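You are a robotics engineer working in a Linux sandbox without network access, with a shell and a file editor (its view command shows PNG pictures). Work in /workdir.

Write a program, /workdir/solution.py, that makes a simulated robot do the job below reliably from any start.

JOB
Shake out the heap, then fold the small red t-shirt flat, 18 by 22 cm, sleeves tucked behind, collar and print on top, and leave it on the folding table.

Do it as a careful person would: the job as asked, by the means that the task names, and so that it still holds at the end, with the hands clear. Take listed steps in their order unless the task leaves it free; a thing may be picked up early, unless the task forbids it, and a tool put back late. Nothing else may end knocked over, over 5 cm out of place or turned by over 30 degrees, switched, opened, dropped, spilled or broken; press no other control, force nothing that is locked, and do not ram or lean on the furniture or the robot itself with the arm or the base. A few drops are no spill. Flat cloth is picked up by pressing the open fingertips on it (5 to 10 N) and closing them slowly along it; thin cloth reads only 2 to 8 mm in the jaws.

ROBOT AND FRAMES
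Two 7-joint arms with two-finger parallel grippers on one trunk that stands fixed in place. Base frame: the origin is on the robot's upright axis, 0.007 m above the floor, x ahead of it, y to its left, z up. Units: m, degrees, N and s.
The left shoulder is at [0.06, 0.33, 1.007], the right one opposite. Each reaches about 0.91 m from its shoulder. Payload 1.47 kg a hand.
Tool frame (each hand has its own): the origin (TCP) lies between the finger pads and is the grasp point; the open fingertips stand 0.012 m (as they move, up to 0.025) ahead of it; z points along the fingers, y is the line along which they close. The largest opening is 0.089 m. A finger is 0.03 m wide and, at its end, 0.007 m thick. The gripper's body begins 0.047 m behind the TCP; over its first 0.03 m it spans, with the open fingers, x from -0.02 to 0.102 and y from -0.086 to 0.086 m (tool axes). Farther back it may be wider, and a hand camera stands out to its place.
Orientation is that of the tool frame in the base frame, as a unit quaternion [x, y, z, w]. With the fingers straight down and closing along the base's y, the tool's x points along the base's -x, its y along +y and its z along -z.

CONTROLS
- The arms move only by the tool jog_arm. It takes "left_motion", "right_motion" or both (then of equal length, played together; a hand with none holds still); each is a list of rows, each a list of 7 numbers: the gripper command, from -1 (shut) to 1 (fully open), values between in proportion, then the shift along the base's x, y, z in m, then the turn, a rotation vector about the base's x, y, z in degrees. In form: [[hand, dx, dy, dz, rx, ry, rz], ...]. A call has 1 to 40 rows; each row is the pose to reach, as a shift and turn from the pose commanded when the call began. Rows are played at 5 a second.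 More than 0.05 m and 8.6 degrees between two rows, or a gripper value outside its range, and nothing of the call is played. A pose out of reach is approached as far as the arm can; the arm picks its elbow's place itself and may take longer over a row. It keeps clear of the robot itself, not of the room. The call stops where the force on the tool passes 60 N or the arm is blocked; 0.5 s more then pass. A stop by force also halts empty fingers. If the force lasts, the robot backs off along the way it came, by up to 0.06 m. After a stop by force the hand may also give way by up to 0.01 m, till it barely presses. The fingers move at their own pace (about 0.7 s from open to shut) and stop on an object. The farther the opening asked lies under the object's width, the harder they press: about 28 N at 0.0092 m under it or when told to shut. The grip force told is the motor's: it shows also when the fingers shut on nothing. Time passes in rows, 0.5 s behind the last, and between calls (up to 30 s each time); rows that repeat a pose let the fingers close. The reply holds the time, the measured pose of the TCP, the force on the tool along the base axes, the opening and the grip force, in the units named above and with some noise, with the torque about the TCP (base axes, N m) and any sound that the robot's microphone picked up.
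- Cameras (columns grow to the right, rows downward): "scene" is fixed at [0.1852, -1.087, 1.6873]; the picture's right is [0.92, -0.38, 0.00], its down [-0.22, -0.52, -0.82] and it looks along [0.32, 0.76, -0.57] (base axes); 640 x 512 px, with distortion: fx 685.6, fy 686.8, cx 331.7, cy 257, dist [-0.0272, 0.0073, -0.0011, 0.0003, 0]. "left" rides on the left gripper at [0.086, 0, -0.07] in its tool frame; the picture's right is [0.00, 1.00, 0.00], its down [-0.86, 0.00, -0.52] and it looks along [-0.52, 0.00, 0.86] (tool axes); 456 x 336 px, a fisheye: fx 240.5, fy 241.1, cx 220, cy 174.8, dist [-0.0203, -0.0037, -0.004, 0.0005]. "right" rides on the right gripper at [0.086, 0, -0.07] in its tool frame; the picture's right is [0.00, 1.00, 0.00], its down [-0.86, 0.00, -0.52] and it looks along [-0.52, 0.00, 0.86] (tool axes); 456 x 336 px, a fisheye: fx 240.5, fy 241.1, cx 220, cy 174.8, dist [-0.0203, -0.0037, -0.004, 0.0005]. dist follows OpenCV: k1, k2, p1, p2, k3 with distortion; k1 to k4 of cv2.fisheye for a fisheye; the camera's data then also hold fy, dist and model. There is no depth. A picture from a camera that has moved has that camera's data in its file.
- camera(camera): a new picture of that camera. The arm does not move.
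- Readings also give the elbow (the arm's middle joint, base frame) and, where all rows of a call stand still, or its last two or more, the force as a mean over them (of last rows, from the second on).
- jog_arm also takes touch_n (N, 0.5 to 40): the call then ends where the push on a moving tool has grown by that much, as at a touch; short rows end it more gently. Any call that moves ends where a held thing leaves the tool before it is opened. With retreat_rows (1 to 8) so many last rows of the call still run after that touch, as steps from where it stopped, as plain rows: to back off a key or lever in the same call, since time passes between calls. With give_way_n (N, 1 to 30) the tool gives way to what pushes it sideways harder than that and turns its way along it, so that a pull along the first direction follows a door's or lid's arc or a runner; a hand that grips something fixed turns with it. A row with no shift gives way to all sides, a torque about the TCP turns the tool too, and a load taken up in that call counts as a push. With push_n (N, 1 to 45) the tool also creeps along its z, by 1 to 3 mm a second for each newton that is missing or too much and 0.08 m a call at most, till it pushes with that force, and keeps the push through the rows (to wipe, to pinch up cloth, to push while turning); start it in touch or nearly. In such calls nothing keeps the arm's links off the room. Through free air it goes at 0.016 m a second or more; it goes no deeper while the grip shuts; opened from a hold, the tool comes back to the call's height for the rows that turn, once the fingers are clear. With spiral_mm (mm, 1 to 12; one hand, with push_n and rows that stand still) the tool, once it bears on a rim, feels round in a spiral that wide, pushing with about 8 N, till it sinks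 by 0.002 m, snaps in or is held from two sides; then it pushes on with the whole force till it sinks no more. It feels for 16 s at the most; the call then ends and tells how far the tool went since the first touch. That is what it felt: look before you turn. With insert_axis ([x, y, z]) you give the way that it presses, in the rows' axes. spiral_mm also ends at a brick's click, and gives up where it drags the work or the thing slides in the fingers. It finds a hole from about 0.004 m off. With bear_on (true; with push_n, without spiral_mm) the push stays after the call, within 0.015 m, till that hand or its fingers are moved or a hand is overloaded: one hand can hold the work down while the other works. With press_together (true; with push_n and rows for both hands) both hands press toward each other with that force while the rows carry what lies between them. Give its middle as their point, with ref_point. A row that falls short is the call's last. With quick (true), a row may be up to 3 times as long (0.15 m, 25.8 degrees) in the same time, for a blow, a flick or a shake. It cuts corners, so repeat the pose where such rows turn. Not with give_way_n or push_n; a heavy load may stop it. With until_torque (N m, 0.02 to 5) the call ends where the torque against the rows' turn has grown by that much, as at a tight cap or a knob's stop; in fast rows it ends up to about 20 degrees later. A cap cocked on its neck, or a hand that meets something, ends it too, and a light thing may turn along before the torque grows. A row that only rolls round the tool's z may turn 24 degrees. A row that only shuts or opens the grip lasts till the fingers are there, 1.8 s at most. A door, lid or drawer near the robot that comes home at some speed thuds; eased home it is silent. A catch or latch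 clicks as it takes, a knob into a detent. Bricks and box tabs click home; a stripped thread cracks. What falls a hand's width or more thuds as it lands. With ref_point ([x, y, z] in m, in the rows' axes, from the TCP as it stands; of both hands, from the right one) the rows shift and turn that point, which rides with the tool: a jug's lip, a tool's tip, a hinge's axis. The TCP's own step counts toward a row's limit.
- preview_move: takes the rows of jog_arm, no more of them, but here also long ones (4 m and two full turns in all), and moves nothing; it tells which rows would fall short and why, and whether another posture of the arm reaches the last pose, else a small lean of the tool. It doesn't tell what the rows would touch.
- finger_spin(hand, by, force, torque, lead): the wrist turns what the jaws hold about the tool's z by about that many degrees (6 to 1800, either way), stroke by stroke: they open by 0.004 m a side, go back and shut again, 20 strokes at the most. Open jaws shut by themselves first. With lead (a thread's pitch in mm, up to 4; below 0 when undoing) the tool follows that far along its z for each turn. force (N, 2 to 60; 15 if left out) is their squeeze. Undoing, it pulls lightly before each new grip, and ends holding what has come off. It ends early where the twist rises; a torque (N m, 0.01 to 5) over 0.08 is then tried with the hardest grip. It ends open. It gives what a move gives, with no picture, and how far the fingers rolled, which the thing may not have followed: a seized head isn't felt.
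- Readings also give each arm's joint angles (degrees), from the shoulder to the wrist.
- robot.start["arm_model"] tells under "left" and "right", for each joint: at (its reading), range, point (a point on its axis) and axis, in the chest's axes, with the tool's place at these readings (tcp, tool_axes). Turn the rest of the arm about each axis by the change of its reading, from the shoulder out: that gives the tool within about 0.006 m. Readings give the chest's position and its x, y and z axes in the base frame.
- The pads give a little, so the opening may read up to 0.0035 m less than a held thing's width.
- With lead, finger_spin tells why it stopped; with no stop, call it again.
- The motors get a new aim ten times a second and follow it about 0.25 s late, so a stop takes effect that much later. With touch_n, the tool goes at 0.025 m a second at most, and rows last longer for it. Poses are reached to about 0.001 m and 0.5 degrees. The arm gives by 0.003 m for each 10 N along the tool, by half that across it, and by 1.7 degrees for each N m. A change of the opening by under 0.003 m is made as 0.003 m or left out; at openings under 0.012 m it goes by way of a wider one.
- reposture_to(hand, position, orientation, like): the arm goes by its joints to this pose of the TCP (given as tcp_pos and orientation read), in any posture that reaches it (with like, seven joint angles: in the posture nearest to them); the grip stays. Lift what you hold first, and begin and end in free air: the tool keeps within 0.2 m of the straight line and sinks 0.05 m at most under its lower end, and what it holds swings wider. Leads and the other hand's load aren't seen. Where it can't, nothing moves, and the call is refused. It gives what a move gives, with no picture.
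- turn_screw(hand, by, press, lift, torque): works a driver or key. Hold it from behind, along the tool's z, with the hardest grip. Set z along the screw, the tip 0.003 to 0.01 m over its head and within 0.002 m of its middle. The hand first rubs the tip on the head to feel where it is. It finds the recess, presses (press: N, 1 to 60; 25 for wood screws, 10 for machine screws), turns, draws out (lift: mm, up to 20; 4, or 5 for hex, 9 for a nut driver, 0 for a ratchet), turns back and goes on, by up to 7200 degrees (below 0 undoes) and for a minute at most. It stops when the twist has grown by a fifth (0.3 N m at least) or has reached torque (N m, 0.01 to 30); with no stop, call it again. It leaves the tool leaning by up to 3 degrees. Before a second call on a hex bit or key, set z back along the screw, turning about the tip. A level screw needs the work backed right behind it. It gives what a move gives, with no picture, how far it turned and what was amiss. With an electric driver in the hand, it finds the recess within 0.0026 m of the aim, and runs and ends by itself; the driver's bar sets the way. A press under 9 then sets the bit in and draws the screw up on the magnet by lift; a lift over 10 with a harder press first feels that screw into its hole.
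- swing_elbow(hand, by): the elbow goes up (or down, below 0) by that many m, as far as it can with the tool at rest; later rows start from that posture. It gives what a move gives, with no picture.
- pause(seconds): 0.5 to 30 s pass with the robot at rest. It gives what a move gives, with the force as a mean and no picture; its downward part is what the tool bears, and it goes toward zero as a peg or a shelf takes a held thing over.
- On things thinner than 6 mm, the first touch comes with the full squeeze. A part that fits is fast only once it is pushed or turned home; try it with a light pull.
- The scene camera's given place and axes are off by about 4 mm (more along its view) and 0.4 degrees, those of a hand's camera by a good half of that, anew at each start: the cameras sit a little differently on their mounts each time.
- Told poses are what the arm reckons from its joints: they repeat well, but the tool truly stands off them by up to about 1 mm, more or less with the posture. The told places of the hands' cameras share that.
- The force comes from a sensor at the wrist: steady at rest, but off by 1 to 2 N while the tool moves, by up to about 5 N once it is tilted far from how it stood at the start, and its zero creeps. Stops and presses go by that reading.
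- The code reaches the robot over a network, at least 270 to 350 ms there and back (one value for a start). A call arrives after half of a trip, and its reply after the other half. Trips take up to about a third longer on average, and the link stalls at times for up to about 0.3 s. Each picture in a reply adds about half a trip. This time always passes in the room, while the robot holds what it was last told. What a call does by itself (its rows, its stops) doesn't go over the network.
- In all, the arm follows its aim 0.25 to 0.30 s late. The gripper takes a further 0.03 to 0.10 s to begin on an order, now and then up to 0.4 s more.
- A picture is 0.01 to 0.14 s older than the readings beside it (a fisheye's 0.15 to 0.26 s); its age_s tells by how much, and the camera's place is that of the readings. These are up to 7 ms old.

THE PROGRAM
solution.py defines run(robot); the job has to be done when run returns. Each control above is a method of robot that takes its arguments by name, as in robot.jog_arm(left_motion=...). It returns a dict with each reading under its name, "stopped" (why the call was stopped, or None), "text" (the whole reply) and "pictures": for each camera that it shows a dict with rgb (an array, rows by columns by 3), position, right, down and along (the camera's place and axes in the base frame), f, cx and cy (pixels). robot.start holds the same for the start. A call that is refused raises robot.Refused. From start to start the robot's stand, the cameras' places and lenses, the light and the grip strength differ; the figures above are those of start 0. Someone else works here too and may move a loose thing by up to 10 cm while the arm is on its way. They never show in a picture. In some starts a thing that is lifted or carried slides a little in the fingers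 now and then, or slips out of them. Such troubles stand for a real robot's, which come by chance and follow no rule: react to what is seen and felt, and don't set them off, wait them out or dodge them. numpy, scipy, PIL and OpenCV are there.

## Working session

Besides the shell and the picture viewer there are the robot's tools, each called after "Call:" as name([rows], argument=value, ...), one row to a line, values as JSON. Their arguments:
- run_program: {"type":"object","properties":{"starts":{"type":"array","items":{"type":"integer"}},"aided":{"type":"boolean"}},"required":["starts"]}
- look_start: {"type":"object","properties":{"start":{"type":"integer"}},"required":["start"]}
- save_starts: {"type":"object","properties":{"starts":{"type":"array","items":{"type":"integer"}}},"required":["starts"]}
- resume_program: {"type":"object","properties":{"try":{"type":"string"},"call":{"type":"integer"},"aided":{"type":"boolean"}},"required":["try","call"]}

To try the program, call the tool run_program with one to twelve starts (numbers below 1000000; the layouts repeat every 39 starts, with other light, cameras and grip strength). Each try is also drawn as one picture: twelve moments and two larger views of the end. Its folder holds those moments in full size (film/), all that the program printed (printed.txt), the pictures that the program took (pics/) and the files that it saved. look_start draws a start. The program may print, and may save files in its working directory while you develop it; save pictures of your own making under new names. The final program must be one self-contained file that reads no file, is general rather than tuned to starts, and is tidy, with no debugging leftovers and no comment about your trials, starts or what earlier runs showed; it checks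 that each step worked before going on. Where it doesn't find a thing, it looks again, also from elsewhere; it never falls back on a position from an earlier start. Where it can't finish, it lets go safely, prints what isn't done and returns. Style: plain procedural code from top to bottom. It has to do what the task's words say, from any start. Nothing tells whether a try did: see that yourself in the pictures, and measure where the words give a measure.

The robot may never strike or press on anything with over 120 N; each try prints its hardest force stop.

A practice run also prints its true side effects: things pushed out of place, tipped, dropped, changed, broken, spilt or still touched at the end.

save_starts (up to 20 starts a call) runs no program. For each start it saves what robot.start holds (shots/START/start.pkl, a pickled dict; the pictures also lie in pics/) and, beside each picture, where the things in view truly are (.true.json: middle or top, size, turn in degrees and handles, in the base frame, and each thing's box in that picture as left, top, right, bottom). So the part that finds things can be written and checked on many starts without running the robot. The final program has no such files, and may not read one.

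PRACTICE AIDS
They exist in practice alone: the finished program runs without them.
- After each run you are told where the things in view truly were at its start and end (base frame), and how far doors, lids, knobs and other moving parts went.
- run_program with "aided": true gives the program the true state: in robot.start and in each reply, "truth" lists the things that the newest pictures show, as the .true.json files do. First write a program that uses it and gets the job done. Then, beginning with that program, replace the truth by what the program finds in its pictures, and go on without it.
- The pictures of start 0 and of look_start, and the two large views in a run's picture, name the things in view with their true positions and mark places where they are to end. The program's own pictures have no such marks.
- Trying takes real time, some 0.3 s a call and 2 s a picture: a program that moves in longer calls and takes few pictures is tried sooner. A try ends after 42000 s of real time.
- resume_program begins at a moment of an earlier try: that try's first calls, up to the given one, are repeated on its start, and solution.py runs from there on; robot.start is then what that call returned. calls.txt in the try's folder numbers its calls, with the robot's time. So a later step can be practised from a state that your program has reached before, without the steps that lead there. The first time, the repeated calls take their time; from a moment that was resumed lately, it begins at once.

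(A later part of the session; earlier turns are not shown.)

Call:
run_program(starts=[0,1,4,9,15,3,5,6,13,7,20,2], aided=true)

```text
start 0: the program ran to its end; ended at 378 s after 167 calls; force stops 0; side effects: none; picture: runs/022_start0/film.png
truly, at the start (base frame, m): small red t-shirt middle [0.578, -0.111, 0.872], its own corners (two of the hem, then the upper outer ends) [[0.639, -0.105, 0.848], [0.558, -0.133, 0.883], [0.514, 0.0, 0.847], [0.651, -0.165, 0.847]], the middle of its top edge [0.537, -0.113, 0.855], 21% lying open; towel warmer door middle [0.726, 0.303, 1.045], turned to 0.0 degrees (shut 0.0, open 110.0); towel warmer switch middle [0.725, 0.154, 0.88], turned to -7.0 degrees (shut -7.0, open 7.0)
truly, at the end (base frame, m): folding table top [0.634, -0.115, 0.846], turned -91.0 degrees; small red t-shirt middle [0.634, -0.209, 0.85], its own corners (two of the hem, then the upper outer ends) [[0.442, -0.358, 0.854], [0.476, -0.053, 0.859], [0.751, 0.025, 0.855], [0.732, -0.453, 0.854]], the middle of its top edge [0.835, -0.214, 0.849], 94% lying open; towel warmer door middle [0.726, 0.303, 1.045], turned to 0.0 degrees (shut 0.0, open 110.0); towel warmer switch middle [0.725, 0.154, 0.88], turned to -7.0 degrees (shut -7.0, open 7.0); guest towel middle [0.206, 0.51, 1.098], its own corners [[0.051, 0.501, 0.925], [0.359, 0.498, 0.928], [0.359, 0.521, 0.958], [0.059, 0.521, 0.96]], 5% lying open
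truly, parts that move: towel warmer door turns from 0 (shut) to 110 (open) degrees: 0 at the start, 0 to 0 on the way, 0 at the end; towel warmer switch turns from -7 (shut) to 7 (open) degrees: -7 at the start, -7 to -7 on the way, -7 at the end; tumble dryer water tank slides from 0 (shut) to 200 (open) mm: 0 at the start, 0 to 0 on the way, 0 at the end; tumble dryer program dial turns from 0 (shut) to 315 (open) degrees: 0 at the start, 0 to 0 on the way, 0 at the end

start 1: the program ran to its end; ended at 381 s after 152 calls; force stops 0; side effects: none; picture: runs/022_start1/film.png
truly, at the start (base frame, m): folding table top [0.613, -0.14, 0.846], turned -93.0 degrees; small red t-shirt middle [0.521, -0.137, 0.873], its own corners (two of the hem, then the upper outer ends) [[0.468, -0.227, 0.848], [0.521, -0.184, 0.866], [0.536, -0.261, 0.847], [0.451, -0.052, 0.847]], the middle of its top edge [0.584, -0.145, 0.856], 22% lying open; towel warmer door middle [0.723, 0.274, 1.045], turned to 0.0 degrees (shut 0.0, open 110.0); towel warmer switch middle [0.715, 0.125, 0.88], turned to -7.0 degrees (shut -7.0, open 7.0); guest towel middle [0.211, 0.502, 1.098], its own corners [[0.056, 0.499, 0.925], [0.363, 0.484, 0.928], [0.364, 0.507, 0.958], [0.065, 0.519, 0.959]], 5% lying open
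truly, at the end (base frame, m): folding table top [0.613, -0.14, 0.846], turned -93.0 degrees; small red t-shirt middle [0.562, -0.217, 0.856], its own corners (two of the hem, then the upper outer ends) [[0.617, -0.009, 0.863], [0.643, -0.017, 0.865], [0.597, -0.344, 0.863], [0.472, -0.323, 0.862]], the middle of its top edge [0.521, -0.404, 0.851], 44% lying open; guest towel middle [0.211, 0.502, 1.098], its own corners [[0.056, 0.499, 0.925], [0.363, 0.484, 0.928], [0.364, 0.507, 0.958], [0.065, 0.519, 0.959]], 5% lying open; towel warmer door middle [0.723, 0.274, 1.045], turned to 0.0 degrees (shut 0.0, open 110.0)
truly, parts that move: towel warmer door turns from 0 (shut) to 110 (open) degrees: 0 at the start, 0 to 0 on the way, 0 at the end; towel warmer switch turns from -7 (shut) to 7 (open) degrees: -7 at the start, -7 to -7 on the way, -7 at the end; tumble dryer water tank slides from 0 (shut) to 200 (open) mm: 0 at the start, 0 to 0 on the way, 0 at the end; tumble dryer program dial turns from 0 (shut) to 315 (open) degrees: 0 at the start, 0 to 0 on the way, 0 at the end

start 4: the program ran to its end; ended at 474 s after 150 calls; force stops 0; side effects: none; picture: runs/022_start4/film.png
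truly, at the start (base frame, m): folding table top [0.609, -0.163, 0.851], turned -94.0 degrees; small red t-shirt middle [0.526, -0.147, 0.877], its own corners (two of the hem, then the upper outer ends) [[0.613, -0.189, 0.86], [0.584, -0.164, 0.876], [0.451, -0.226, 0.867], [0.618, -0.092, 0.852]], the middle of its top edge [0.604, -0.165, 0.888], 22% lying open; towel warmer door middle [0.725, 0.249, 1.05], turned to 0.0 degrees (shut 0.0, open 110.0); towel warmer switch middle [0.715, 0.1, 0.885], turned to -7.0 degrees (shut -7.0, open 7.0)
truly, at the end (base frame, m): folding table top [0.609, -0.163, 0.851], turned -94.0 degrees; small red t-shirt middle [0.552, -0.216, 0.861], its own corners (two of the hem, then the upper outer ends) [[0.561, -0.022, 0.859], [0.651, -0.062, 0.857], [0.464, -0.285, 0.864], [0.501, -0.341, 0.86]], the middle of its top edge [0.494, -0.406, 0.853], 45% lying open; guest towel middle [0.217, 0.485, 1.103], its own corners [[0.062, 0.484, 0.93], [0.369, 0.464, 0.933], [0.37, 0.487, 0.963], [0.071, 0.503, 0.965]], 5% lying open; towel warmer door middle [0.725, 0.249, 1.05], turned to 0.0 degrees (shut 0.0, open 110.0)
truly, parts that move: towel warmer door turns from 0 (shut) to 110 (open) degrees: 0 at the start, 0 to 0 on the way, 0 at the end; towel warmer switch turns from -7 (shut) to 7 (open) degrees: -7 at the start, -7 to -7 on the way, -7 at the end; tumble dryer water tank slides from 0 (shut) to 200 (open) mm: 0 at the start, 0 to 0 on the way, 0 at the end

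start 9: the program ran to its end; ended at 330 s after 131 calls; force stops 0; side effects: none; picture: runs/022_start9/film.png
truly, at the start (base frame, m): folding table top [0.638, -0.191, 0.858], turned -97.0 degrees; small red t-shirt middle [0.543, -0.164, 0.886], its own corners (two of the hem, then the upper outer ends) [[0.525, -0.238, 0.866], [0.534, -0.237, 0.863], [0.548, -0.267, 0.859], [0.491, -0.07, 0.859]], the middle of its top edge [0.6, -0.168, 0.872], 21% lying open; towel warmer switch middle [0.756, 0.067, 0.892], turned to -7.0 degrees (shut -7.0, open 7.0); towel warmer door middle [0.773, 0.215, 1.057], turned to 0.0 degrees (shut 0.0, open 110.0)
truly, at the end (base frame, m): folding table top [0.638, -0.191, 0.858], turned -97.0 degrees; small red t-shirt middle [0.568, -0.202, 0.869], its own corners (two of the hem, then the upper outer ends) [[0.418, -0.395, 0.866], [0.523, -0.209, 0.86], [0.6, -0.129, 0.859], [0.701, -0.34, 0.869]], the middle of its top edge [0.706, -0.189, 0.865], 43% lying open; guest towel middle [0.277, 0.475, 1.11], its own corners [[0.122, 0.481, 0.937], [0.428, 0.447, 0.94], [0.43, 0.47, 0.97], [0.132, 0.5, 0.971]], 5% lying open; towel warmer door middle [0.773, 0.215, 1.057], turned to 0.0 degrees (shut 0.0, open 110.0)
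truly, parts that move: towel warmer switch turns from -7 (shut) to 7 (open) degrees: -7 at the start, -7 to -7 on the way, -7 at the end; towel warmer door turns from 0 (shut) to 110 (open) degrees: 0 at the start, 0 to 0 on the way, 0 at the end; tumble dryer water tank slides from 0 (shut) to 200 (open) mm: 0 at the start, 0 to 0 on the way, 0 at the end; tumble dryer program dial turns from 0 (shut) to 315 (open) degrees: 0 at the start, 0 to 0 on the way, 0 at the end

start 15: the program ran to its end; ended at 332 s after 139 calls; force stops 0; side effects: none; picture: runs/022_start15/film.png
truly, at the start (base frame, m): folding table top [0.63, -0.081, 0.859], turned -88.0 degrees; small red t-shirt middle [0.533, -0.045, 0.894], its own corners (two of the hem, then the upper outer ends) [[0.473, -0.049, 0.86], [0.529, -0.042, 0.86], [0.563, -0.151, 0.86], [0.478, 0.029, 0.86]], the middle of its top edge [0.593, -0.056, 0.873], 17% lying open; towel warmer switch middle [0.709, 0.192, 0.893], turned to -7.0 degrees (shut -7.0, open 7.0); towel warmer door middle [0.703, 0.341, 1.058], turned to 0.0 degrees (shut 0.0, open 110.0)
truly, at the end (base frame, m): folding table top [0.63, -0.081, 0.859], turned -88.0 degrees; small red t-shirt middle [0.636, -0.33, 0.869], its own corners (two of the hem, then the upper outer ends) [[0.835, -0.372, 0.861], [0.75, -0.406, 0.864], [0.695, -0.348, 0.871], [0.646, -0.124, 0.866]], the middle of its top edge [0.579, -0.21, 0.873], 43% lying open; towel warmer door middle [0.703, 0.341, 1.058], turned to 0.0 degrees (shut 0.0, open 110.0); guest towel middle [0.173, 0.523, 1.111], its own corners [[0.019, 0.506, 0.938], [0.327, 0.519, 0.941], [0.326, 0.541, 0.971], [0.026, 0.527, 0.972]], 5% lying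 open
truly, parts that move: towel warmer switch turns from -7 (shut) to 7 (open) degrees: -7 at the start, -7 to -7 on the way, -7 at the end; towel warmer door turns from 0 (shut) to 110 (open) degrees: 0 at the start, 0 to 0 on the way, 0 at the end; tumble dryer water tank slides from 0 (shut) to 200 (open) mm: 0 at the start, 0 to 0 on the way, 0 at the end; tumble dryer program dial turns from 0 (shut) to 315 (open) degrees: 0 at the start, 0 to 0 on the way, 0 at the end

start 3: the program ran to its end; ended at 340 s after 155 calls; force stops 0; side effects: none; picture: runs/022_start3/film.png
truly, at the start (base frame, m): folding table top [0.485, 0.448, 0.845], turned -38.0 degrees; small red t-shirt middle [0.386, 0.377, 0.871], its own corners (two of the hem, then the upper outer ends) [[0.416, 0.43, 0.847], [0.407, 0.395, 0.874], [0.332, 0.463, 0.846], [0.476, 0.427, 0.846]], the middle of its top edge [0.364, 0.355, 0.852], 22% lying open; towel warmer switch middle [0.328, 0.684, 0.879], turned to -7.0 degrees (shut -7.0, open 7.0); towel warmer door middle [0.21, 0.776, 1.044], turned to 0.0 degrees (shut 0.0, open 110.0); towel warmer plug middle [0.653, 0.822, 1.045], turned -38.0 degrees; towel warmer cord middle [0.615, 0.815, 0.907]
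truly, at the end (base frame, m): folding table top [0.485, 0.448, 0.845], turned -38.0 degrees; small red t-shirt middle [0.554, 0.351, 0.859], its own corners (two of the hem, then the upper outer ends) [[0.34, 0.509, 0.868], [0.488, 0.375, 0.847], [0.738, 0.219, 0.851], [0.512, 0.443, 0.846]], the middle of its top edge [0.675, 0.287, 0.848], 31% lying open
truly, parts that move: towel warmer switch turns from -7 (shut) to 7 (open) degrees: -7 at the start, -7 to -7 on the way, -7 at the end; towel warmer door turns from 0 (shut) to 110 (open) degrees: 0 at the start, 0 to 0 on the way, 0 at the end; tumble dryer water tank slides from 0 (shut) to 200 (open) mm: 0 at the start, 0 to 0 on the way, 0 at the end; tumble dryer program dial turns from 0 (shut) to 315 (open) degrees: 0 at the start, 0 to 0 on the way, 0 at the end

start 5: the program ran to its end; ended at 327 s after 147 calls; force stops 0; side effects: none; picture: runs/022_start5/film.png
truly, at the start (base frame, m): small red t-shirt middle [0.521, 0.316, 0.887], its own corners (two of the hem, then the upper outer ends) [[0.502, 0.327, 0.856], [0.509, 0.281, 0.857], [0.541, 0.376, 0.856], [0.444, 0.286, 0.856]], the middle of its top edge [0.493, 0.383, 0.862], 19% lying open; towel warmer door middle [0.376, 0.703, 1.054], turned to 0.0 degrees (shut 0.0, open 110.0); towel warmer switch middle [0.473, 0.59, 0.889], turned to -7.0 degrees (shut -7.0, open 7.0)
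truly, at the end (base frame, m): folding table top [0.581, 0.327, 0.855], turned -50.0 degrees; small red t-shirt middle [0.625, 0.203, 0.863], its own corners (two of the hem, then the upper outer ends) [[0.591, 0.053, 0.878], [0.407, 0.251, 0.871], [0.631, 0.443, 0.858], [0.738, 0.145, 0.856]], the middle of its top edge [0.82, 0.268, 0.862], 62% lying open
truly, parts that move: towel warmer door turns from 0 (shut) to 110 (open) degrees: 0 at the start, 0 to 0 on the way, 0 at the end; towel warmer switch turns from -7 (shut) to 7 (open) degrees: -7 at the start, -7 to -7 on the way, -7 at the end; tumble dryer water tank slides from 0 (shut) to 200 (open) mm: 0 at the start, 0 to 0 on the way, 0 at the end; tumble dryer program dial turns from 0 (shut) to 315 (open) degrees: 0 at the start, 0 to 0 on the way, 0 at the end

start 6: the program ran to its end; ended at 316 s after 135 calls; force stops 0; side effects: none; picture: runs/022_start6/film.png
truly, at the start (base frame, m): folding table top [0.506, 0.429, 0.858], turned -41.0 degrees; small red t-shirt middle [0.389, 0.384, 0.889], its own corners (two of the hem, then the upper outer ends) [[0.404, 0.442, 0.859], [0.383, 0.412, 0.867], [0.3, 0.379, 0.859], [0.476, 0.409, 0.859]], the middle of its top edge [0.37, 0.328, 0.866], 18% lying open; towel warmer door middle [0.246, 0.769, 1.057], turned to 0.0 degrees (shut 0.0, open 110.0); towel warmer switch middle [0.359, 0.671, 0.892], turned to -7.0 degrees (shut -7.0, open 7.0); towel warmer plug middle [0.69, 0.795, 1.058], turned -41.0 degrees
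truly, at the end (base frame, m): folding table top [0.506, 0.429, 0.858], turned -41.0 degrees; small red t-shirt middle [0.51, 0.36, 0.871], its own corners (two of the hem, then the upper outer ends) [[0.539, 0.408, 0.859], [0.379, 0.484, 0.86], [0.392, 0.523, 0.859], [0.697, 0.179, 0.862]], the middle of its top edge [0.594, 0.384, 0.878], 38% lying open
truly, parts that move: towel warmer door turns from 0 (shut) to 110 (open) degrees: 0 at the start, 0 to 0 on the way, 0 at the end; towel warmer switch turns from -7 (shut) to 7 (open) degrees: -7 at the start, -7 to -7 on the way, -7 at the end; tumble dryer water tank slides from 0 (shut) to 200 (open) mm: 0 at the start, 0 to 0 on the way, 0 at the end; tumble dryer program dial turns from 0 (shut) to 315 (open) degrees: 0 at the start, 0 to 0 on the way, 0 at the end

start 13: the program ran to its end; ended at 303 s after 143 calls; force stops 0; side effects: none; picture: runs/022_start13/film.png
truly, at the start (base frame, m): folding table top [0.516, 0.408, 0.858], turned -42.0 degrees; small red t-shirt middle [0.416, 0.383, 0.885], its own corners (two of the hem, then the upper outer ends) [[0.332, 0.331, 0.87], [0.384, 0.354, 0.863], [0.473, 0.284, 0.861], [0.338, 0.346, 0.859]], the middle of its top edge [0.438, 0.386, 0.864], 20% lying open; towel warmer door middle [0.262, 0.753, 1.057], turned to 0.0 degrees (shut 0.0, open 110.0); towel warmer switch middle [0.373, 0.653, 0.892], turned to -7.0 degrees (shut -7.0, open 7.0)
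truly, at the end (base frame, m): folding table top [0.516, 0.408, 0.858], turned -42.0 degrees; small red t-shirt middle [0.585, 0.296, 0.872], its own corners (two of the hem, then the upper outer ends) [[0.639, 0.289, 0.863], [0.646, 0.202, 0.865], [0.713, 0.159, 0.864], [0.354, 0.423, 0.863]], the middle of its top edge [0.58, 0.354, 0.863], 33% lying open
truly, parts that move: towel warmer door turns from 0 (shut) to 110 (open) degrees: 0 at the start, 0 to 0 on the way, 0 at the end; towel warmer switch turns from -7 (shut) to 7 (open) degrees: -7 at the start, -7 to -7 on the way, -7 at the end; tumble dryer water tank slides from 0 (shut) to 200 (open) mm: 0 at the start, 0 to 0 on the way, 0 at the end; tumble dryer program dial turns from 0 (shut) to 315 (open) degrees: 0 at the start, 0 to 0 on the way, 0 at the end

start 7: the program ran to its end; ended at 265 s after 124 calls; force stops 0; side effects: none; picture: runs/022_start7/film.png
truly, at the start (base frame, m): folding table top [0.439, -0.487, 0.859], turned -129.0 degrees; small red t-shirt middle [0.354, -0.385, 0.889], its own corners (two of the hem, then the upper outer ends) [[0.425, -0.422, 0.86], [0.356, -0.397, 0.86], [0.31, -0.337, 0.86], [0.343, -0.482, 0.86]], the middle of its top edge [0.265, -0.35, 0.855], 19% lying open; guest towel middle [0.492, 0.269, 1.11], its own corners [[0.365, 0.358, 0.938], [0.605, 0.164, 0.94], [0.618, 0.182, 0.971], [0.384, 0.369, 0.972]], 5% lying open
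truly, at the end (base frame, m): folding table top [0.439, -0.487, 0.859], turned -129.0 degrees; small red t-shirt middle [0.372, -0.474, 0.872], its own corners (two of the hem, then the upper outer ends) [[0.507, -0.334, 0.869], [0.367, -0.477, 0.86], [0.222, -0.678, 0.874], [0.485, -0.324, 0.87]], the middle of its top edge [0.407, -0.53, 0.873], 37% lying open; guest towel middle [0.492, 0.269, 1.11], its own corners [[0.365, 0.358, 0.938], [0.605, 0.164, 0.94], [0.618, 0.182, 0.971], [0.384, 0.369, 0.972]], 5% lying open
truly, parts that move: tumble dryer water tank slides from 0 (shut) to 200 (open) mm: 0 at the start, 0 to 0 on the way, 0 at the end; towel warmer door turns from 0 (shut) to 110 (open) degrees: 0 at the start, 0 to 0 on the way, 0 at the end; towel warmer switch turns from -7 (shut) to 7 (open) degrees: -7 at the start, -7 to -7 on the way, -7 at the end; tumble dryer program dial turns from 0 (shut) to 315 (open) degrees: 0 at the start, 0 to 0 on the way, 0 at the end

start 20: the program ran to its end; ended at 340 s after 150 calls; force stops 0; side effects: none; picture: runs/022_start20/film.png
truly, at the start (base frame, m): folding table top [0.384, -0.503, 0.857], turned -133.0 degrees; small red t-shirt middle [0.349, -0.425, 0.89], its own corners (two of the hem, then the upper outer ends) [[0.298, -0.368, 0.859], [0.331, -0.432, 0.859], [0.373, -0.465, 0.859], [0.368, -0.334, 0.859]], the middle of its top edge [0.4, -0.41, 0.861], 20% lying open; guest towel middle [0.493, 0.247, 1.109], its own corners [[0.373, 0.345, 0.937], [0.598, 0.134, 0.939], [0.613, 0.15, 0.969], [0.393, 0.354, 0.971]], 5% lying open; towel warmer switch middle [0.633, -0.367, 0.892], turned to -7.0 degrees (shut -7.0, open 7.0); towel warmer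 door middle [0.736, -0.259, 1.056], turned to 0.0 degrees (shut 0.0, open 110.0)
truly, at the end (base frame, m): folding table top [0.384, -0.503, 0.857], turned -133.0 degrees; small red t-shirt middle [0.35, -0.498, 0.867], its own corners (two of the hem, then the upper outer ends) [[0.344, -0.664, 0.859], [0.174, -0.707, 0.859], [0.438, -0.578, 0.859], [0.462, -0.378, 0.86]], the middle of its top edge [0.421, -0.333, 0.869], 46% lying open; guest towel middle [0.493, 0.247, 1.109], its own corners [[0.373, 0.345, 0.937], [0.598, 0.134, 0.939], [0.613, 0.15, 0.969], [0.393, 0.354, 0.971]], 5% lying open
truly, parts that move: towel warmer switch turns from -7 (shut) to 7 (open) degrees: -7 at the start, -7 to -7 on the way, -7 at the end; towel warmer door turns from 0 (shut) to 110 (open) degrees: 0 at the start, 0 to 0 on the way, -0 at the end; tumble dryer water tank slides from 0 (shut) to 200 (open) mm: 0 at the start, 0 to 0 on the way, 0 at the end

start 2: the program ran to its end; ended at 314 s after 143 calls; force stops 0; side effects: none; picture: runs/022_start2/film.png
truly, at the start (base frame, m): folding table top [0.567, -0.435, 0.85], turned -139.0 degrees; small red t-shirt middle [0.489, -0.373, 0.882], its own corners (two of the hem, then the upper outer ends) [[0.538, -0.385, 0.852], [0.493, -0.366, 0.852], [0.442, -0.283, 0.851], [0.525, -0.449, 0.851]], the middle of its top edge [0.415, -0.367, 0.852], 20% lying open
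truly, at the end (base frame, m): folding table top [0.567, -0.435, 0.85], turned -139.0 degrees; small red t-shirt middle [0.488, -0.436, 0.865], its own corners (two of the hem, then the upper outer ends) [[0.289, -0.565, 0.866], [0.401, -0.551, 0.852], [0.663, -0.434, 0.851], [0.515, -0.408, 0.851]], the middle of its top edge [0.609, -0.355, 0.866], 34% lying open; guest towel middle [0.748, 0.301, 1.102], its own corners [[0.637, 0.41, 0.93], [0.841, 0.179, 0.932], [0.858, 0.194, 0.962], [0.658, 0.417, 0.964]], 5% lying open
truly, parts that move: tumble dryer water tank slides from 0 (shut) to 200 (open) mm: 0 at the start, 0 to 0 on the way, 0 at the end; towel warmer door turns from 0 (shut) to 110 (open) degrees: 0 at the start, 0 to 0 on the way, 0 at the end; towel warmer switch turns from -7 (shut) to 7 (open) degrees: -7 at the start, -7 to -7 on the way, -7 at the end; tumble dryer program dial turns from 0 (shut) to 315 (open) degrees: 0 at the start, 0 to 0 on the way, 0 at the end
```

```bash
cd /workdir/dev && ls ../runs | tail -15 && cat brief.py && python3 brief.py ../runs/022_start* | cut -c1-260 | head -300
```

```text
019_start0
020_start0
021_start0
022_start0
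022_start1
022_start13
022_start15
022_start2
022_start20
022_start3
022_start4
022_start5
022_start6
022_start7
022_start9
"""one line per run"""
import sys,re
import numpy as np
M={'H':(0,.155),'A':(.247,.152),'C':(.233,.196),'T':(.315,.246),'S':(.378,.15),'N':(.42,.048)}
def name(g):
    d,k=min((np.hypot(g[0]-x,abs(g[1])-y),k) for k,(x,y) in M.items()); return (k if d<0.06 else '?')+'rl'[g[1]>0]
for d in sorted(sys.argv[1:],key=lambda d:int(d.split('start')[-1])):
    out=[];pend=None;n=0;t=''
    for l in open(d+'/log.txt'):
        w=l.split()
        if not w: continue
        if w[0]=='==': out.append(f"|{w[3][1:]}"); t=w[2]; n=0
        elif w[0]=='pair':
            m=re.search(r'(\[\[.*\]\])',l); pend=''.join(map(name,eval(m.group(1)))) if m else 'CREASE' if 'crease' in l else '??'; pend='-'*n+pend; n+=1
        elif w[0]=='carry': out.append(('SW' if 'None None' in l else 'S'+l.split(')}')[0][-4:] if l.count(':(')==2 else 'F'+l.split('{')[1][0]) if w[-1]=='True' else '.')
        elif len(w)>1 and w[1]=='pinch' and pend: out.append(pend+('s' if l.count(']w')==1 else '')); pend=None
        elif w[0]=='HINDERED': out.append('!<'+' '.join(w[1:]).replace('found no safe way to','nw')[:50]+'>')
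        elif w[0] in('rect','GONE','STOPPED','done','Not','The','CAP','short') or 'Error' in w[0]: out.append(l.strip()[:60])
    print(d.split('start')[-1],t,' '.join(out))
0 378s |.21 |.44 ?? short landing 0.039 |.55 NlTr |.84 AlHl |.88 --NlHl short landing 0.051 |.66 CrHr |.87 TrHr |.88 HrHl |.84 -HlSl |.93 HlHrs |.94 CAP
1 380s |.22 |.37 ?? STOPPED stopped in row 5 (left hand): the held thing left th !<lost hold of the cloth (left room [-0.242, 0.261, > |.37 ?? |.68 HrTr |.88 HlTl |.91 HlHrs |.77 HlHr |.84 Fr |.68 Fr |.55 Fr |.49 Fr |.47 . . SW |.44 CAP
2 313s |.2 |.41 -?? short landing 0.071 |.49 ?? short landing 0.058 |.41 ?? short landing 0.044 |.32 ?? short landing 0.047 |.34 ?? short landing 0.042 |.31 ?? short landing 0.049 |.3 ?? short landing 0.048 |.34 CAP
3 339s |.22 |.35 ?? |.63 HrCr |.72 HrNl short landing 0.045 |.36 ?? short landing 0.050 |.41 ?? short landing 0.047 |.36 ?? short landing 0.049 |.39 ?? short landing 0.045 |.32 ?? short landing 0.042 |.31 CAP
4 473s |.22 |.42 ?? |.73 CrHr |.9 -NlHl !<lost hold of the cloth (left reach [-0.064, 0.076,> |.41 ?? |.66 TlNl |.71 HlHrs |.86 Fr |.64 Fr |.48 Fr |.46 . . SW |.45 . . . . . . !<could not bring the shirt's shoulders within reach> |.45 . . . . . . !<could not b
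5 326s |.19 |.34 ?? short landing 0.050 |.6 HrCr short landing 0.038 |.56 HlHr short landing 0.042 |.58 Hr?ls short landing 0.022 |.45 ?? short landing 0.031 |.56 Tr?r |.74 HlHr |.62 CAP
6 315s |.18 |.32 ?? |.58 TlHl |.73 HrHl |.84 ?lHrs |.7 Sr?r !<nw carry the shirt (right reach [-0.243, -0.143, 0> |.42 ?? short landing 0.049 |.36 ?? short landing 0.051 |.38 CAP
7 264s |.19 |.29 ?? |.51 ArTl short landing 0.069 |.46 NlTr short landing 0.048 |.33 ?? short landing 0.051 |.36 ?? short landing 0.069 |.45 ?? short landing 0.049 |.37 CAP
9 329s |.21 |.43 ?? short landing 0.056 |.52 NlTl !<lost hold of the cloth (left room [-0.323, 0.388, > |.4 ?? |.69 CrHr |.7 AlHl |.9 -NlHl |.78 HlHrs |.43 CAP
13 302s |.2 |.35 ?? short landing 0.041 |.37 ?? short landing 0.039 |.35 ?? short landing 0.039 |.3 ?? short landing 0.044 |.31 ?? short landing 0.043 |.3 ?? short landing 0.040 |.3 ?? short landing 0.042 |.33 CAP
15 332s |.17 |.36 ?? |.61 HlHr |.89 HrTrs |.84 Hl?r |.91 Fr |.68 Fr |.44 . . SW |.46 S.010 |.25 rect 0.170 0.220 0.828 49.760 done None !<again (arms [-0.097, 0.036, 0.135])> |.25 ?? |.43 CAP
20 339s |.2 |.43 NlTr |.56 ---?rTl |.66 CrHr |.73 ----ArHl short landing 0.052 |.4 ??s |.62 NrTl |.75 --NrHr |.63 NrHl |.46 CAP
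```

```bash
cd /workdir/dev && wc -l parts/* && cat parts/50_folding.py parts/60_main.py
```

```text
  357 parts/10_motion.py
  154 parts/20_vision.py
   84 parts/22_table.py
  116 parts/25_shirt.py
  242 parts/30_handling.py
  298 parts/40_shaking.py
  210 parts/50_folding.py
   83 parts/60_main.py
 1544 total


# ---------------------------------------------------------------- folding

HALF_STRIP = WIDTH / 2 - 0.003


def fold_way(spot, point, tool, lean):
    """Waypoints that carry a pinch over in an arc. The wrist leans ahead, so that the cloth's edge falls forward."""
    way, shares = unit(spot["travel"]), np.array([0, 0.06, 0.2, 0.4, 0.6, 0.8, 0.94, 1])
    roll = at(across(way), 0) * (0 if lean is None else np.radians(lean) - np.arcsin(-tool[:2, 2] @ way))
    last = turn(roll) @ tool
    end = at(point[:2] + spot["travel"] + 0.02 * (tool - last)[:2, 2], pinch_height(last) + 0.014)
    heights = np.maximum(2 * spot["apex"] * np.sqrt(shares * (1 - shares)), spot["rise"] * (1 - shares ** 2))
    return [(point + share * (end - point) + height * UP, turn(share * roll) @ tool, None)
            for share, height in zip(shares, heights)]


def drag_way(spot, point, tool, turning):
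    """Waypoints that drag a pinch along its path; the wrist takes part in the cloth's turn by the share `turning`."""
    return [(point + at(shift, 0.009), turn(np.radians(turning * angle) * UP) @ tool, None)
            for shift, angle in spot["path"]]


def carrying(spots, way_of, styles, begin):
    """Rows that carry the pinches in the first of the styles that the arms can do."""
    return first(plan({hand: way_of(spot, begin[hand]["point"], begin[hand]["tool"], style)
                       for hand, spot in spots.items()}, begin, step=0.03, margin=0.006) for style in styles)


def way_to_carry(spots, way_of, styles):
    return approach(spots, lambda state: carrying(spots, way_of, styles, state))


def carry(view, spots, way_of, styles, makeshifts):
    """Pinch the spots, carry them and let go; False, with nothing moved, if the arms can't."""
    way = way_to_carry(spots, way_of, styles)
    log("carry", {hand: (spot["point"], spot.get("travel"), spot.get("rise")) for hand, spot in spots.items()}, styles, bool(way) or rig["why"])
    if way:
        pinch(view, spots, way)
        perform(carrying(spots, way_of, styles + makeshifts, posture()), "carry the cloth")
        let_go(spots, 0.02 * unit(sum(spot.get("travel", np.zeros(2)) for spot in spots.values())))
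    return bool(way)


def fold(view, options):
    """Fold by the first of these sets of spots that the arms can manage."""
    return any(carry(view, spots, fold_way, leans, (None, 0, -20, -40))
               for spots in options for leans in ((45, 25), (None, -25)))


def measured(lie, points):
    """How far points lie from the hem toward the collar, and to the left of the shirt's middle line."""
    return spun(points - lie["hem"], -lie["angle"]).T


def flap_spots(view, lie):
    """Spots from which to fold in what stands out beside the strip: sleeves first, then the hem's corners."""
    rim = outline(view["shirt"])
    along, aside = measured(lie, rim)
    edges = [np.median(np.append(aside[(abs(along - 0.3) < 0.08) & (side * aside > 0)], side)) for side in (1, -1)]
    creases = [edge - np.sign(edge) * HALF_STRIP for edge in edges if abs(edge) < 0.125]
    aside, spots = aside - np.mean(creases or 0), []
    for sleeve, side in itertools.product((True, False), (1, -1)):
        tip = np.argmax(np.where(along > 0.2, side * aside + 0.2 * along, -1) if sleeve else
                        np.where(along < 0.16, side * aside - 0.15 * along, -1))
        excess = side * aside[tip] - HALF_STRIP
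        inward = unit(MAP[view["shirt"] & (np.linalg.norm(MAP - rim[tip], axis=-1) < 0.04)].mean(0) - rim[tip])
        travel = max(2 * excess - 0.005, 0.1) if sleeve else 2 * excess + 0.02
        if excess > (0.028 if sleeve else 0.016):
            spots.append({"point": np.maximum(rim[tip] + 0.011 * inward, SAFELY_ON), "closing": lie["angle"] + 90,
                          "leeway": 90, "opening": 0.035, "travel": travel * heading(lie["angle"] - 90 * side),
                          "rise": 0.005, "apex": 0.01 + travel / 4, "sleeve": sleeve})
    log("edges", edges, [spot["travel"] for spot in spots])
    return sorted(spots, key=lambda spot: (not spot["sleeve"], len(pinch_tools(rig["near"], spot))))


def ready_to_fold(view, lie):
    """Whether the shirt lies flat on its face, with its sleeves and hem within reach."""
    if not lie["sure"] or lie["face_up"] or area_of(view["shirt"]) < 0.105:
        return False
    marks = np.array([(0.05, 0.154, 0.024), (0.13, 0.153, 0.018), (0.2, 0.152, 0.018), (0.395, 0.11, 0.016),
                      (0.41, 0.07, 0.014), (0.0, 0.09, 0.03), (0.0, 0.0, 0.03), (*HALF_CUT["sleeve"], SLEEVE_SLACK)])
    off = cKDTree(lie["rim"]).query([placed(lie, marks[:, :2] * [1, side]) for side in (1, -1)])[0]
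    log("marks", *[" ".join(str(round(1000 * value)) for value in row) for row in off])
    return np.all(off < marks[:, 2]) and all(
        any(way_to_carry({hand: spot}, fold_way, (25, None, -25)) for hand in (rig["near"], rig["far"]))
        for spot in flap_spots(view, lie))


def fold_flap(view, spot):
    if not fold(view, [{hand: spot} for hand in (rig["near"], rig["far"])]):
        raise Hindered("could not reach the shirt's side")


def strip_lie(view, lie):
    """The lie set along the middle of the strip that is left once both sides are folded in."""
    along, aside = measured(lie, MAP[view["shirt"]])
    slope, offset = np.polyfit(along, aside, 1)
    return {"hem": lie["hem"] + spun([along.max() - LENGTH, offset], lie["angle"]), "size": 1.0,
            "angle": lie["angle"] + np.degrees(np.arctan(slope))}


def strip_corners(view, lie):
    """Points just inside the strip's corners, in the shirt's own axes: the shoulders, then the hem's ends."""
    rim = measured(lie, outline(view["shirt"])).T
    return np.array([rim[np.argmax(rim @ [end, 1.2 * side])] - [0.01 * end, 0.01 * side]
                     for end in (1, -1) for side in (1, -1)])


def halving_spots(lie, corners, rise):
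    """Spots for both hands at the strip's shoulders. Lifting them by `rise` draws the hem nearer, for a shorter way."""
    drawn = np.interp(rise, [0.01, 0.19, 0.233], [0, 0.105, 0.15])
    travel = -(2 * (corners[:2, 0].mean() - LENGTH + HEIGHT) - 0.04 - drawn) * heading(lie["angle"])
    points = np.maximum(placed(lie, corners[:2]), SAFELY_ON)
    points = min(points, points[::-1], key=lambda pair: crowding(*pair) + crowding(*pair + travel))
    return {hand: {"point": point, "closing": lie["angle"], "leeway": 90, "opening": 0.035, "travel": travel,
                   "rise": rise, "apex": 0.12} for hand, point in zip(HANDS, points)}


def fold_in_half(view, lie, rises):
    """Carry both shoulders over to the hem; False, with nothing moved, if the hands can't from here."""
    return fold(view, [halving_spots(lie, strip_corners(view, lie), rise) for rise in rises])


def strip_goals(lie):
    """Lies along the table's front, as far toward the near arm as the far hand can follow."""
    side, near, far = SIDE[rig["far"]], shoulder(rig["near"])[:2], shoulder(rig["far"])[:2]
    track = np.column_stack([np.full(40, FRONT + 0.04), np.linspace(-0.28, 0.1, 40)])[::int(side)] - far
    within = (np.linalg.norm(track, axis=1) < 0.82) & (side * unit(track) @ across(near - far) > 0.175)
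    limit, goals = far[1] + track[within.argmax(), 1], []
    for toward_far, slant, shift in itertools.product((False, True), (10, 0, 20), (0, 0.03, -0.03, 0.06)):
        angle = side * (90 - slant if toward_far else -90 - slant)
        reach = LENGTH / 2 * heading(angle)[1]
        middle = min(limit + side * (abs(reach) - 0.02), 0.2 - reach) + side * shift
        goal = {"hem": np.array([FRONT + 0.022 - spun(STRIP, angle)[:, 0].min(), middle - reach]),
                "angle": angle, "size": 1.0}
        if placed(goal, STRIP)[:, 1].min() > RIGHT + 0.02 and not UNDER_WARMER[cell_of(placed(goal, STRIP))].any():
            goals.append(goal)
    return [goal for goal in goals if abs(wrap(goal["angle"] - lie["angle"] + 40 * side)) < 100]


def dragging_spots(lie, goal, corners):
    """Pairs of spots at the strip's two ends from which it can be dragged to the goal, easiest first."""
    spin, middle = wrap(goal["angle"] - lie["angle"]), np.array([LENGTH / 2, 0])
    shares = np.linspace(0, 1, 8)
    paths = np.array([(1 - share) * placed(lie, middle) + share * placed(goal, middle)
                      + spun(corners - middle, lie["angle"] + share * spin) for share in shares])
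    paths[1:] += np.maximum(SAFELY_ON - 0.02 - paths[1:].min(1, keepdims=True), 0)
    options = []
    for pair in itertools.permutations(range(4), 2):
        reach = max(np.linalg.norm(paths[:, i] - shoulder(hand)[:2], axis=1).max() for hand, i in zip(HANDS, pair))
        if pair[0] // 2 != pair[1] // 2 and reach < 0.87:
            cost = max(crowding(*step) for step in paths[:, pair]) + (0.6 if pair[0] % 2 == pair[1] % 2 else 0)
            options.append((cost, {hand: {"point": np.maximum(paths[0, i], SAFELY_ON), "closing": lie["angle"] + 90,
                                          "leeway": 90, "opening": 0.04,
                                          "path": list(zip(paths[:, i] - paths[0, i], shares * spin))}
                                   for hand, i in zip(HANDS, pair)}))
    return [spots for cost, spots in sorted(options, key=lambda option: option[0])[:3]]


def tug_spot(view, lie, goal):
    """A spot on the strip's rim from which one hand can draw it, unturned, toward the goal."""
    rim, middle = outline(view["shirt"]), MAP[view["shirt"]].mean(0)
    shift = np.maximum(placed(goal, [LENGTH / 2, 0]) - middle, SAFELY_ON - rim.min(0))
    return {"point": rim[np.argmax(unit(rim - middle) @ shift)] - 0.012 * unit(shift), "closing": bearing(shift),
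            "leeway": 90, "opening": 0.04, "path": [(0 * shift, 0), (shift, 0)]}


def swivel(view, lie, rises):
    """Drag the strip to where both hands can fold it in half, or a part of the way; gives how it should lie then."""
    corners = strip_corners(view, lie)
    workable = (goal for rise in rises for goal in strip_goals(lie)[:6]
                if way_to_carry(halving_spots(goal, corners, rise), fold_way, (None, 25, -25)))

    def dragged(goal):
        log("goal", goal)
        return any(carry(view, spots, drag_way, (0.8, 0.4, 0), (0.2, -0.3))
                   for spots in dragging_spots(lie, goal, corners))

    goal = first(goal for goal in itertools.islice(workable, 3) if dragged(goal))
    if goal:
        return goal
    for goal in strip_goals(lie)[:1]:
        spot, spin = tug_spot(view, lie, goal), wrap(goal["angle"] - lie["angle"])
        if np.linalg.norm(spot["path"][-1][0]) > 0.03 and carry(view, {rig["near"]: spot}, drag_way, (0,), ()):
            return {**lie, "hem": lie["hem"] + spot["path"][-1][0]}
        halfway = {**lie, "hem": (lie["hem"] + goal["hem"]) / 2, "angle": lie["angle"] + spin / 2}
        if abs(spin) > 20 and dragged(halfway):
            return halfway
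    raise Hindered("could not bring the shirt's shoulders within reach")


def extent(view, lie):
    """Length and width of the smallest rectangle round the cloth, the length being the side nearer to the lie's axis."""
    rim = outline(view["shirt"])
    return min((np.ptp(spun(rim, turned - lie["angle"]), axis=0) for turned in range(-20, 21)), key=np.prod)


def flaw_of(view, lie, slack):
    """What is wrong with the folded shirt; None if nothing is."""
    length, width = extent(view, lie)
    log("rect", width, length, area_of(view["shirt"]) / (length * width), area_of(print_cells(view)) * 1e4)
    if area_of(print_cells(view)) < 0.003:
        return "the print is not on top"
    if max(abs(length - HEIGHT), abs(width - WIDTH)) > slack or area_of(view["shirt"]) < 0.75 * length * width:
        return f"the fold is uneven or off size, {100 * width:.0f} by {100 * length:.0f} cm"
    if area_of(view["shirt"] & ~ON_TABLE) > 0.0015:
        return "the shirt hangs over the table's edge"
    return None


# ---------------------------------------------------------------- the job

def fresh_attempt(number):
    rig["tried"] = []
    return {"number": number, "throws": 0, "lie": None, "flaps": 0, "drags": 0, "halved": False}


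def next_step(attempt):
    """Look at the shirt and do what is due; True once it is folded as asked. Raises Spoilt if it has to be redone."""
    lie = attempt["lie"]
    view = look(placed(lie, [0.1 if attempt["halved"] else 0.21, 0])[1] if lie else -0.07)
    slack = min(0.02 + 0.004 * attempt["number"], 0.032)

    # Shake it out until it lies flat on its face.
    if not lie:
        lie = recognise(view)
        log("lie", lie["score"], lie["sure"], "up" if lie["face_up"] else "down", wrap(lie["angle"]), lie["hem"], lie["size"], "area", area_of(view["shirt"]))
        if not (attempt["throws"] and ready_to_fold(view, lie)):
            shake_out(view, lie, attempt["throws"] or attempt["number"])
            attempt["throws"] += 1
            return False

    # Check the finished fold.
    if attempt["halved"]:
        flaw = flaw_of(view, lie, slack)
        if flaw:
            raise Spoilt(flaw)
        return True

    # Fold the sleeves and sides onto the back.
    lie = attempt["lie"] = tracked(view, lie)
    if not lie:
        raise Spoilt("the shirt lost its shape")
    flaps = flap_spots(view, lie)
    if flaps and attempt["flaps"] < 7:
        fold_flap(view, flaps[0])
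        attempt["flaps"] += 1
        return False

    # Fold the collar's end over onto the hem's, after turning the strip to where both hands can do so.
    lie = attempt["lie"] = strip_lie(view, lie)
    length, width = extent(view, lie)
    log("strip", width, length, lie)
    if abs(width - WIDTH) > slack + STRIP_SLACK or length < 0.37 or attempt["drags"] > 3:
        raise Spoilt("the sides are not folded in evenly")
    rises = (0.01, 0.19, 0.233)
    attempt["halved"] = fold_in_half(view, lie, rises if attempt["drags"] else rises[:1])
    if not attempt["halved"]:
        attempt["lie"] = swivel(view, lie, rises)
        attempt["drags"] += 1
    return False


def shake_out_and_fold():
    """Work step by step, starting over from the shaking when a fold is spoilt."""
    attempt = fresh_attempt(0)
    for _ in range(120):
        try:
            if next_step(attempt):
                return
            rig["setbacks"] = 0
        except Hindered as trouble:
            log("HINDERED", *str(trouble).split(), rig["why"])
            put_down(not attempt["lie"])
            rig["setbacks"] += 1
            if attempt["lie"] and (isinstance(trouble, Spoilt) or rig["setbacks"] > 3):
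                attempt, rig["setbacks"] = fresh_attempt(attempt["number"] + 1), 0
            if rig["setbacks"] > 8 or attempt["number"] > 6:
                raise
    raise Hindered("the shirt would not come to lie flat")


def run(robot):
    rig.update(robot=robot, start=robot.start, now=robot.start, grip=dict.fromkeys(HANDS, WIDE), setbacks=0,
               luck=np.random.default_rng(0))
    try:
        find_table()
        shake_out_and_fold()
        print("The shirt is shaken out and folded, and lies on the table with its collar and print on top.")
    except Hindered as trouble:
        print(f"Not done: the shirt is not folded as asked ({trouble}).")
```

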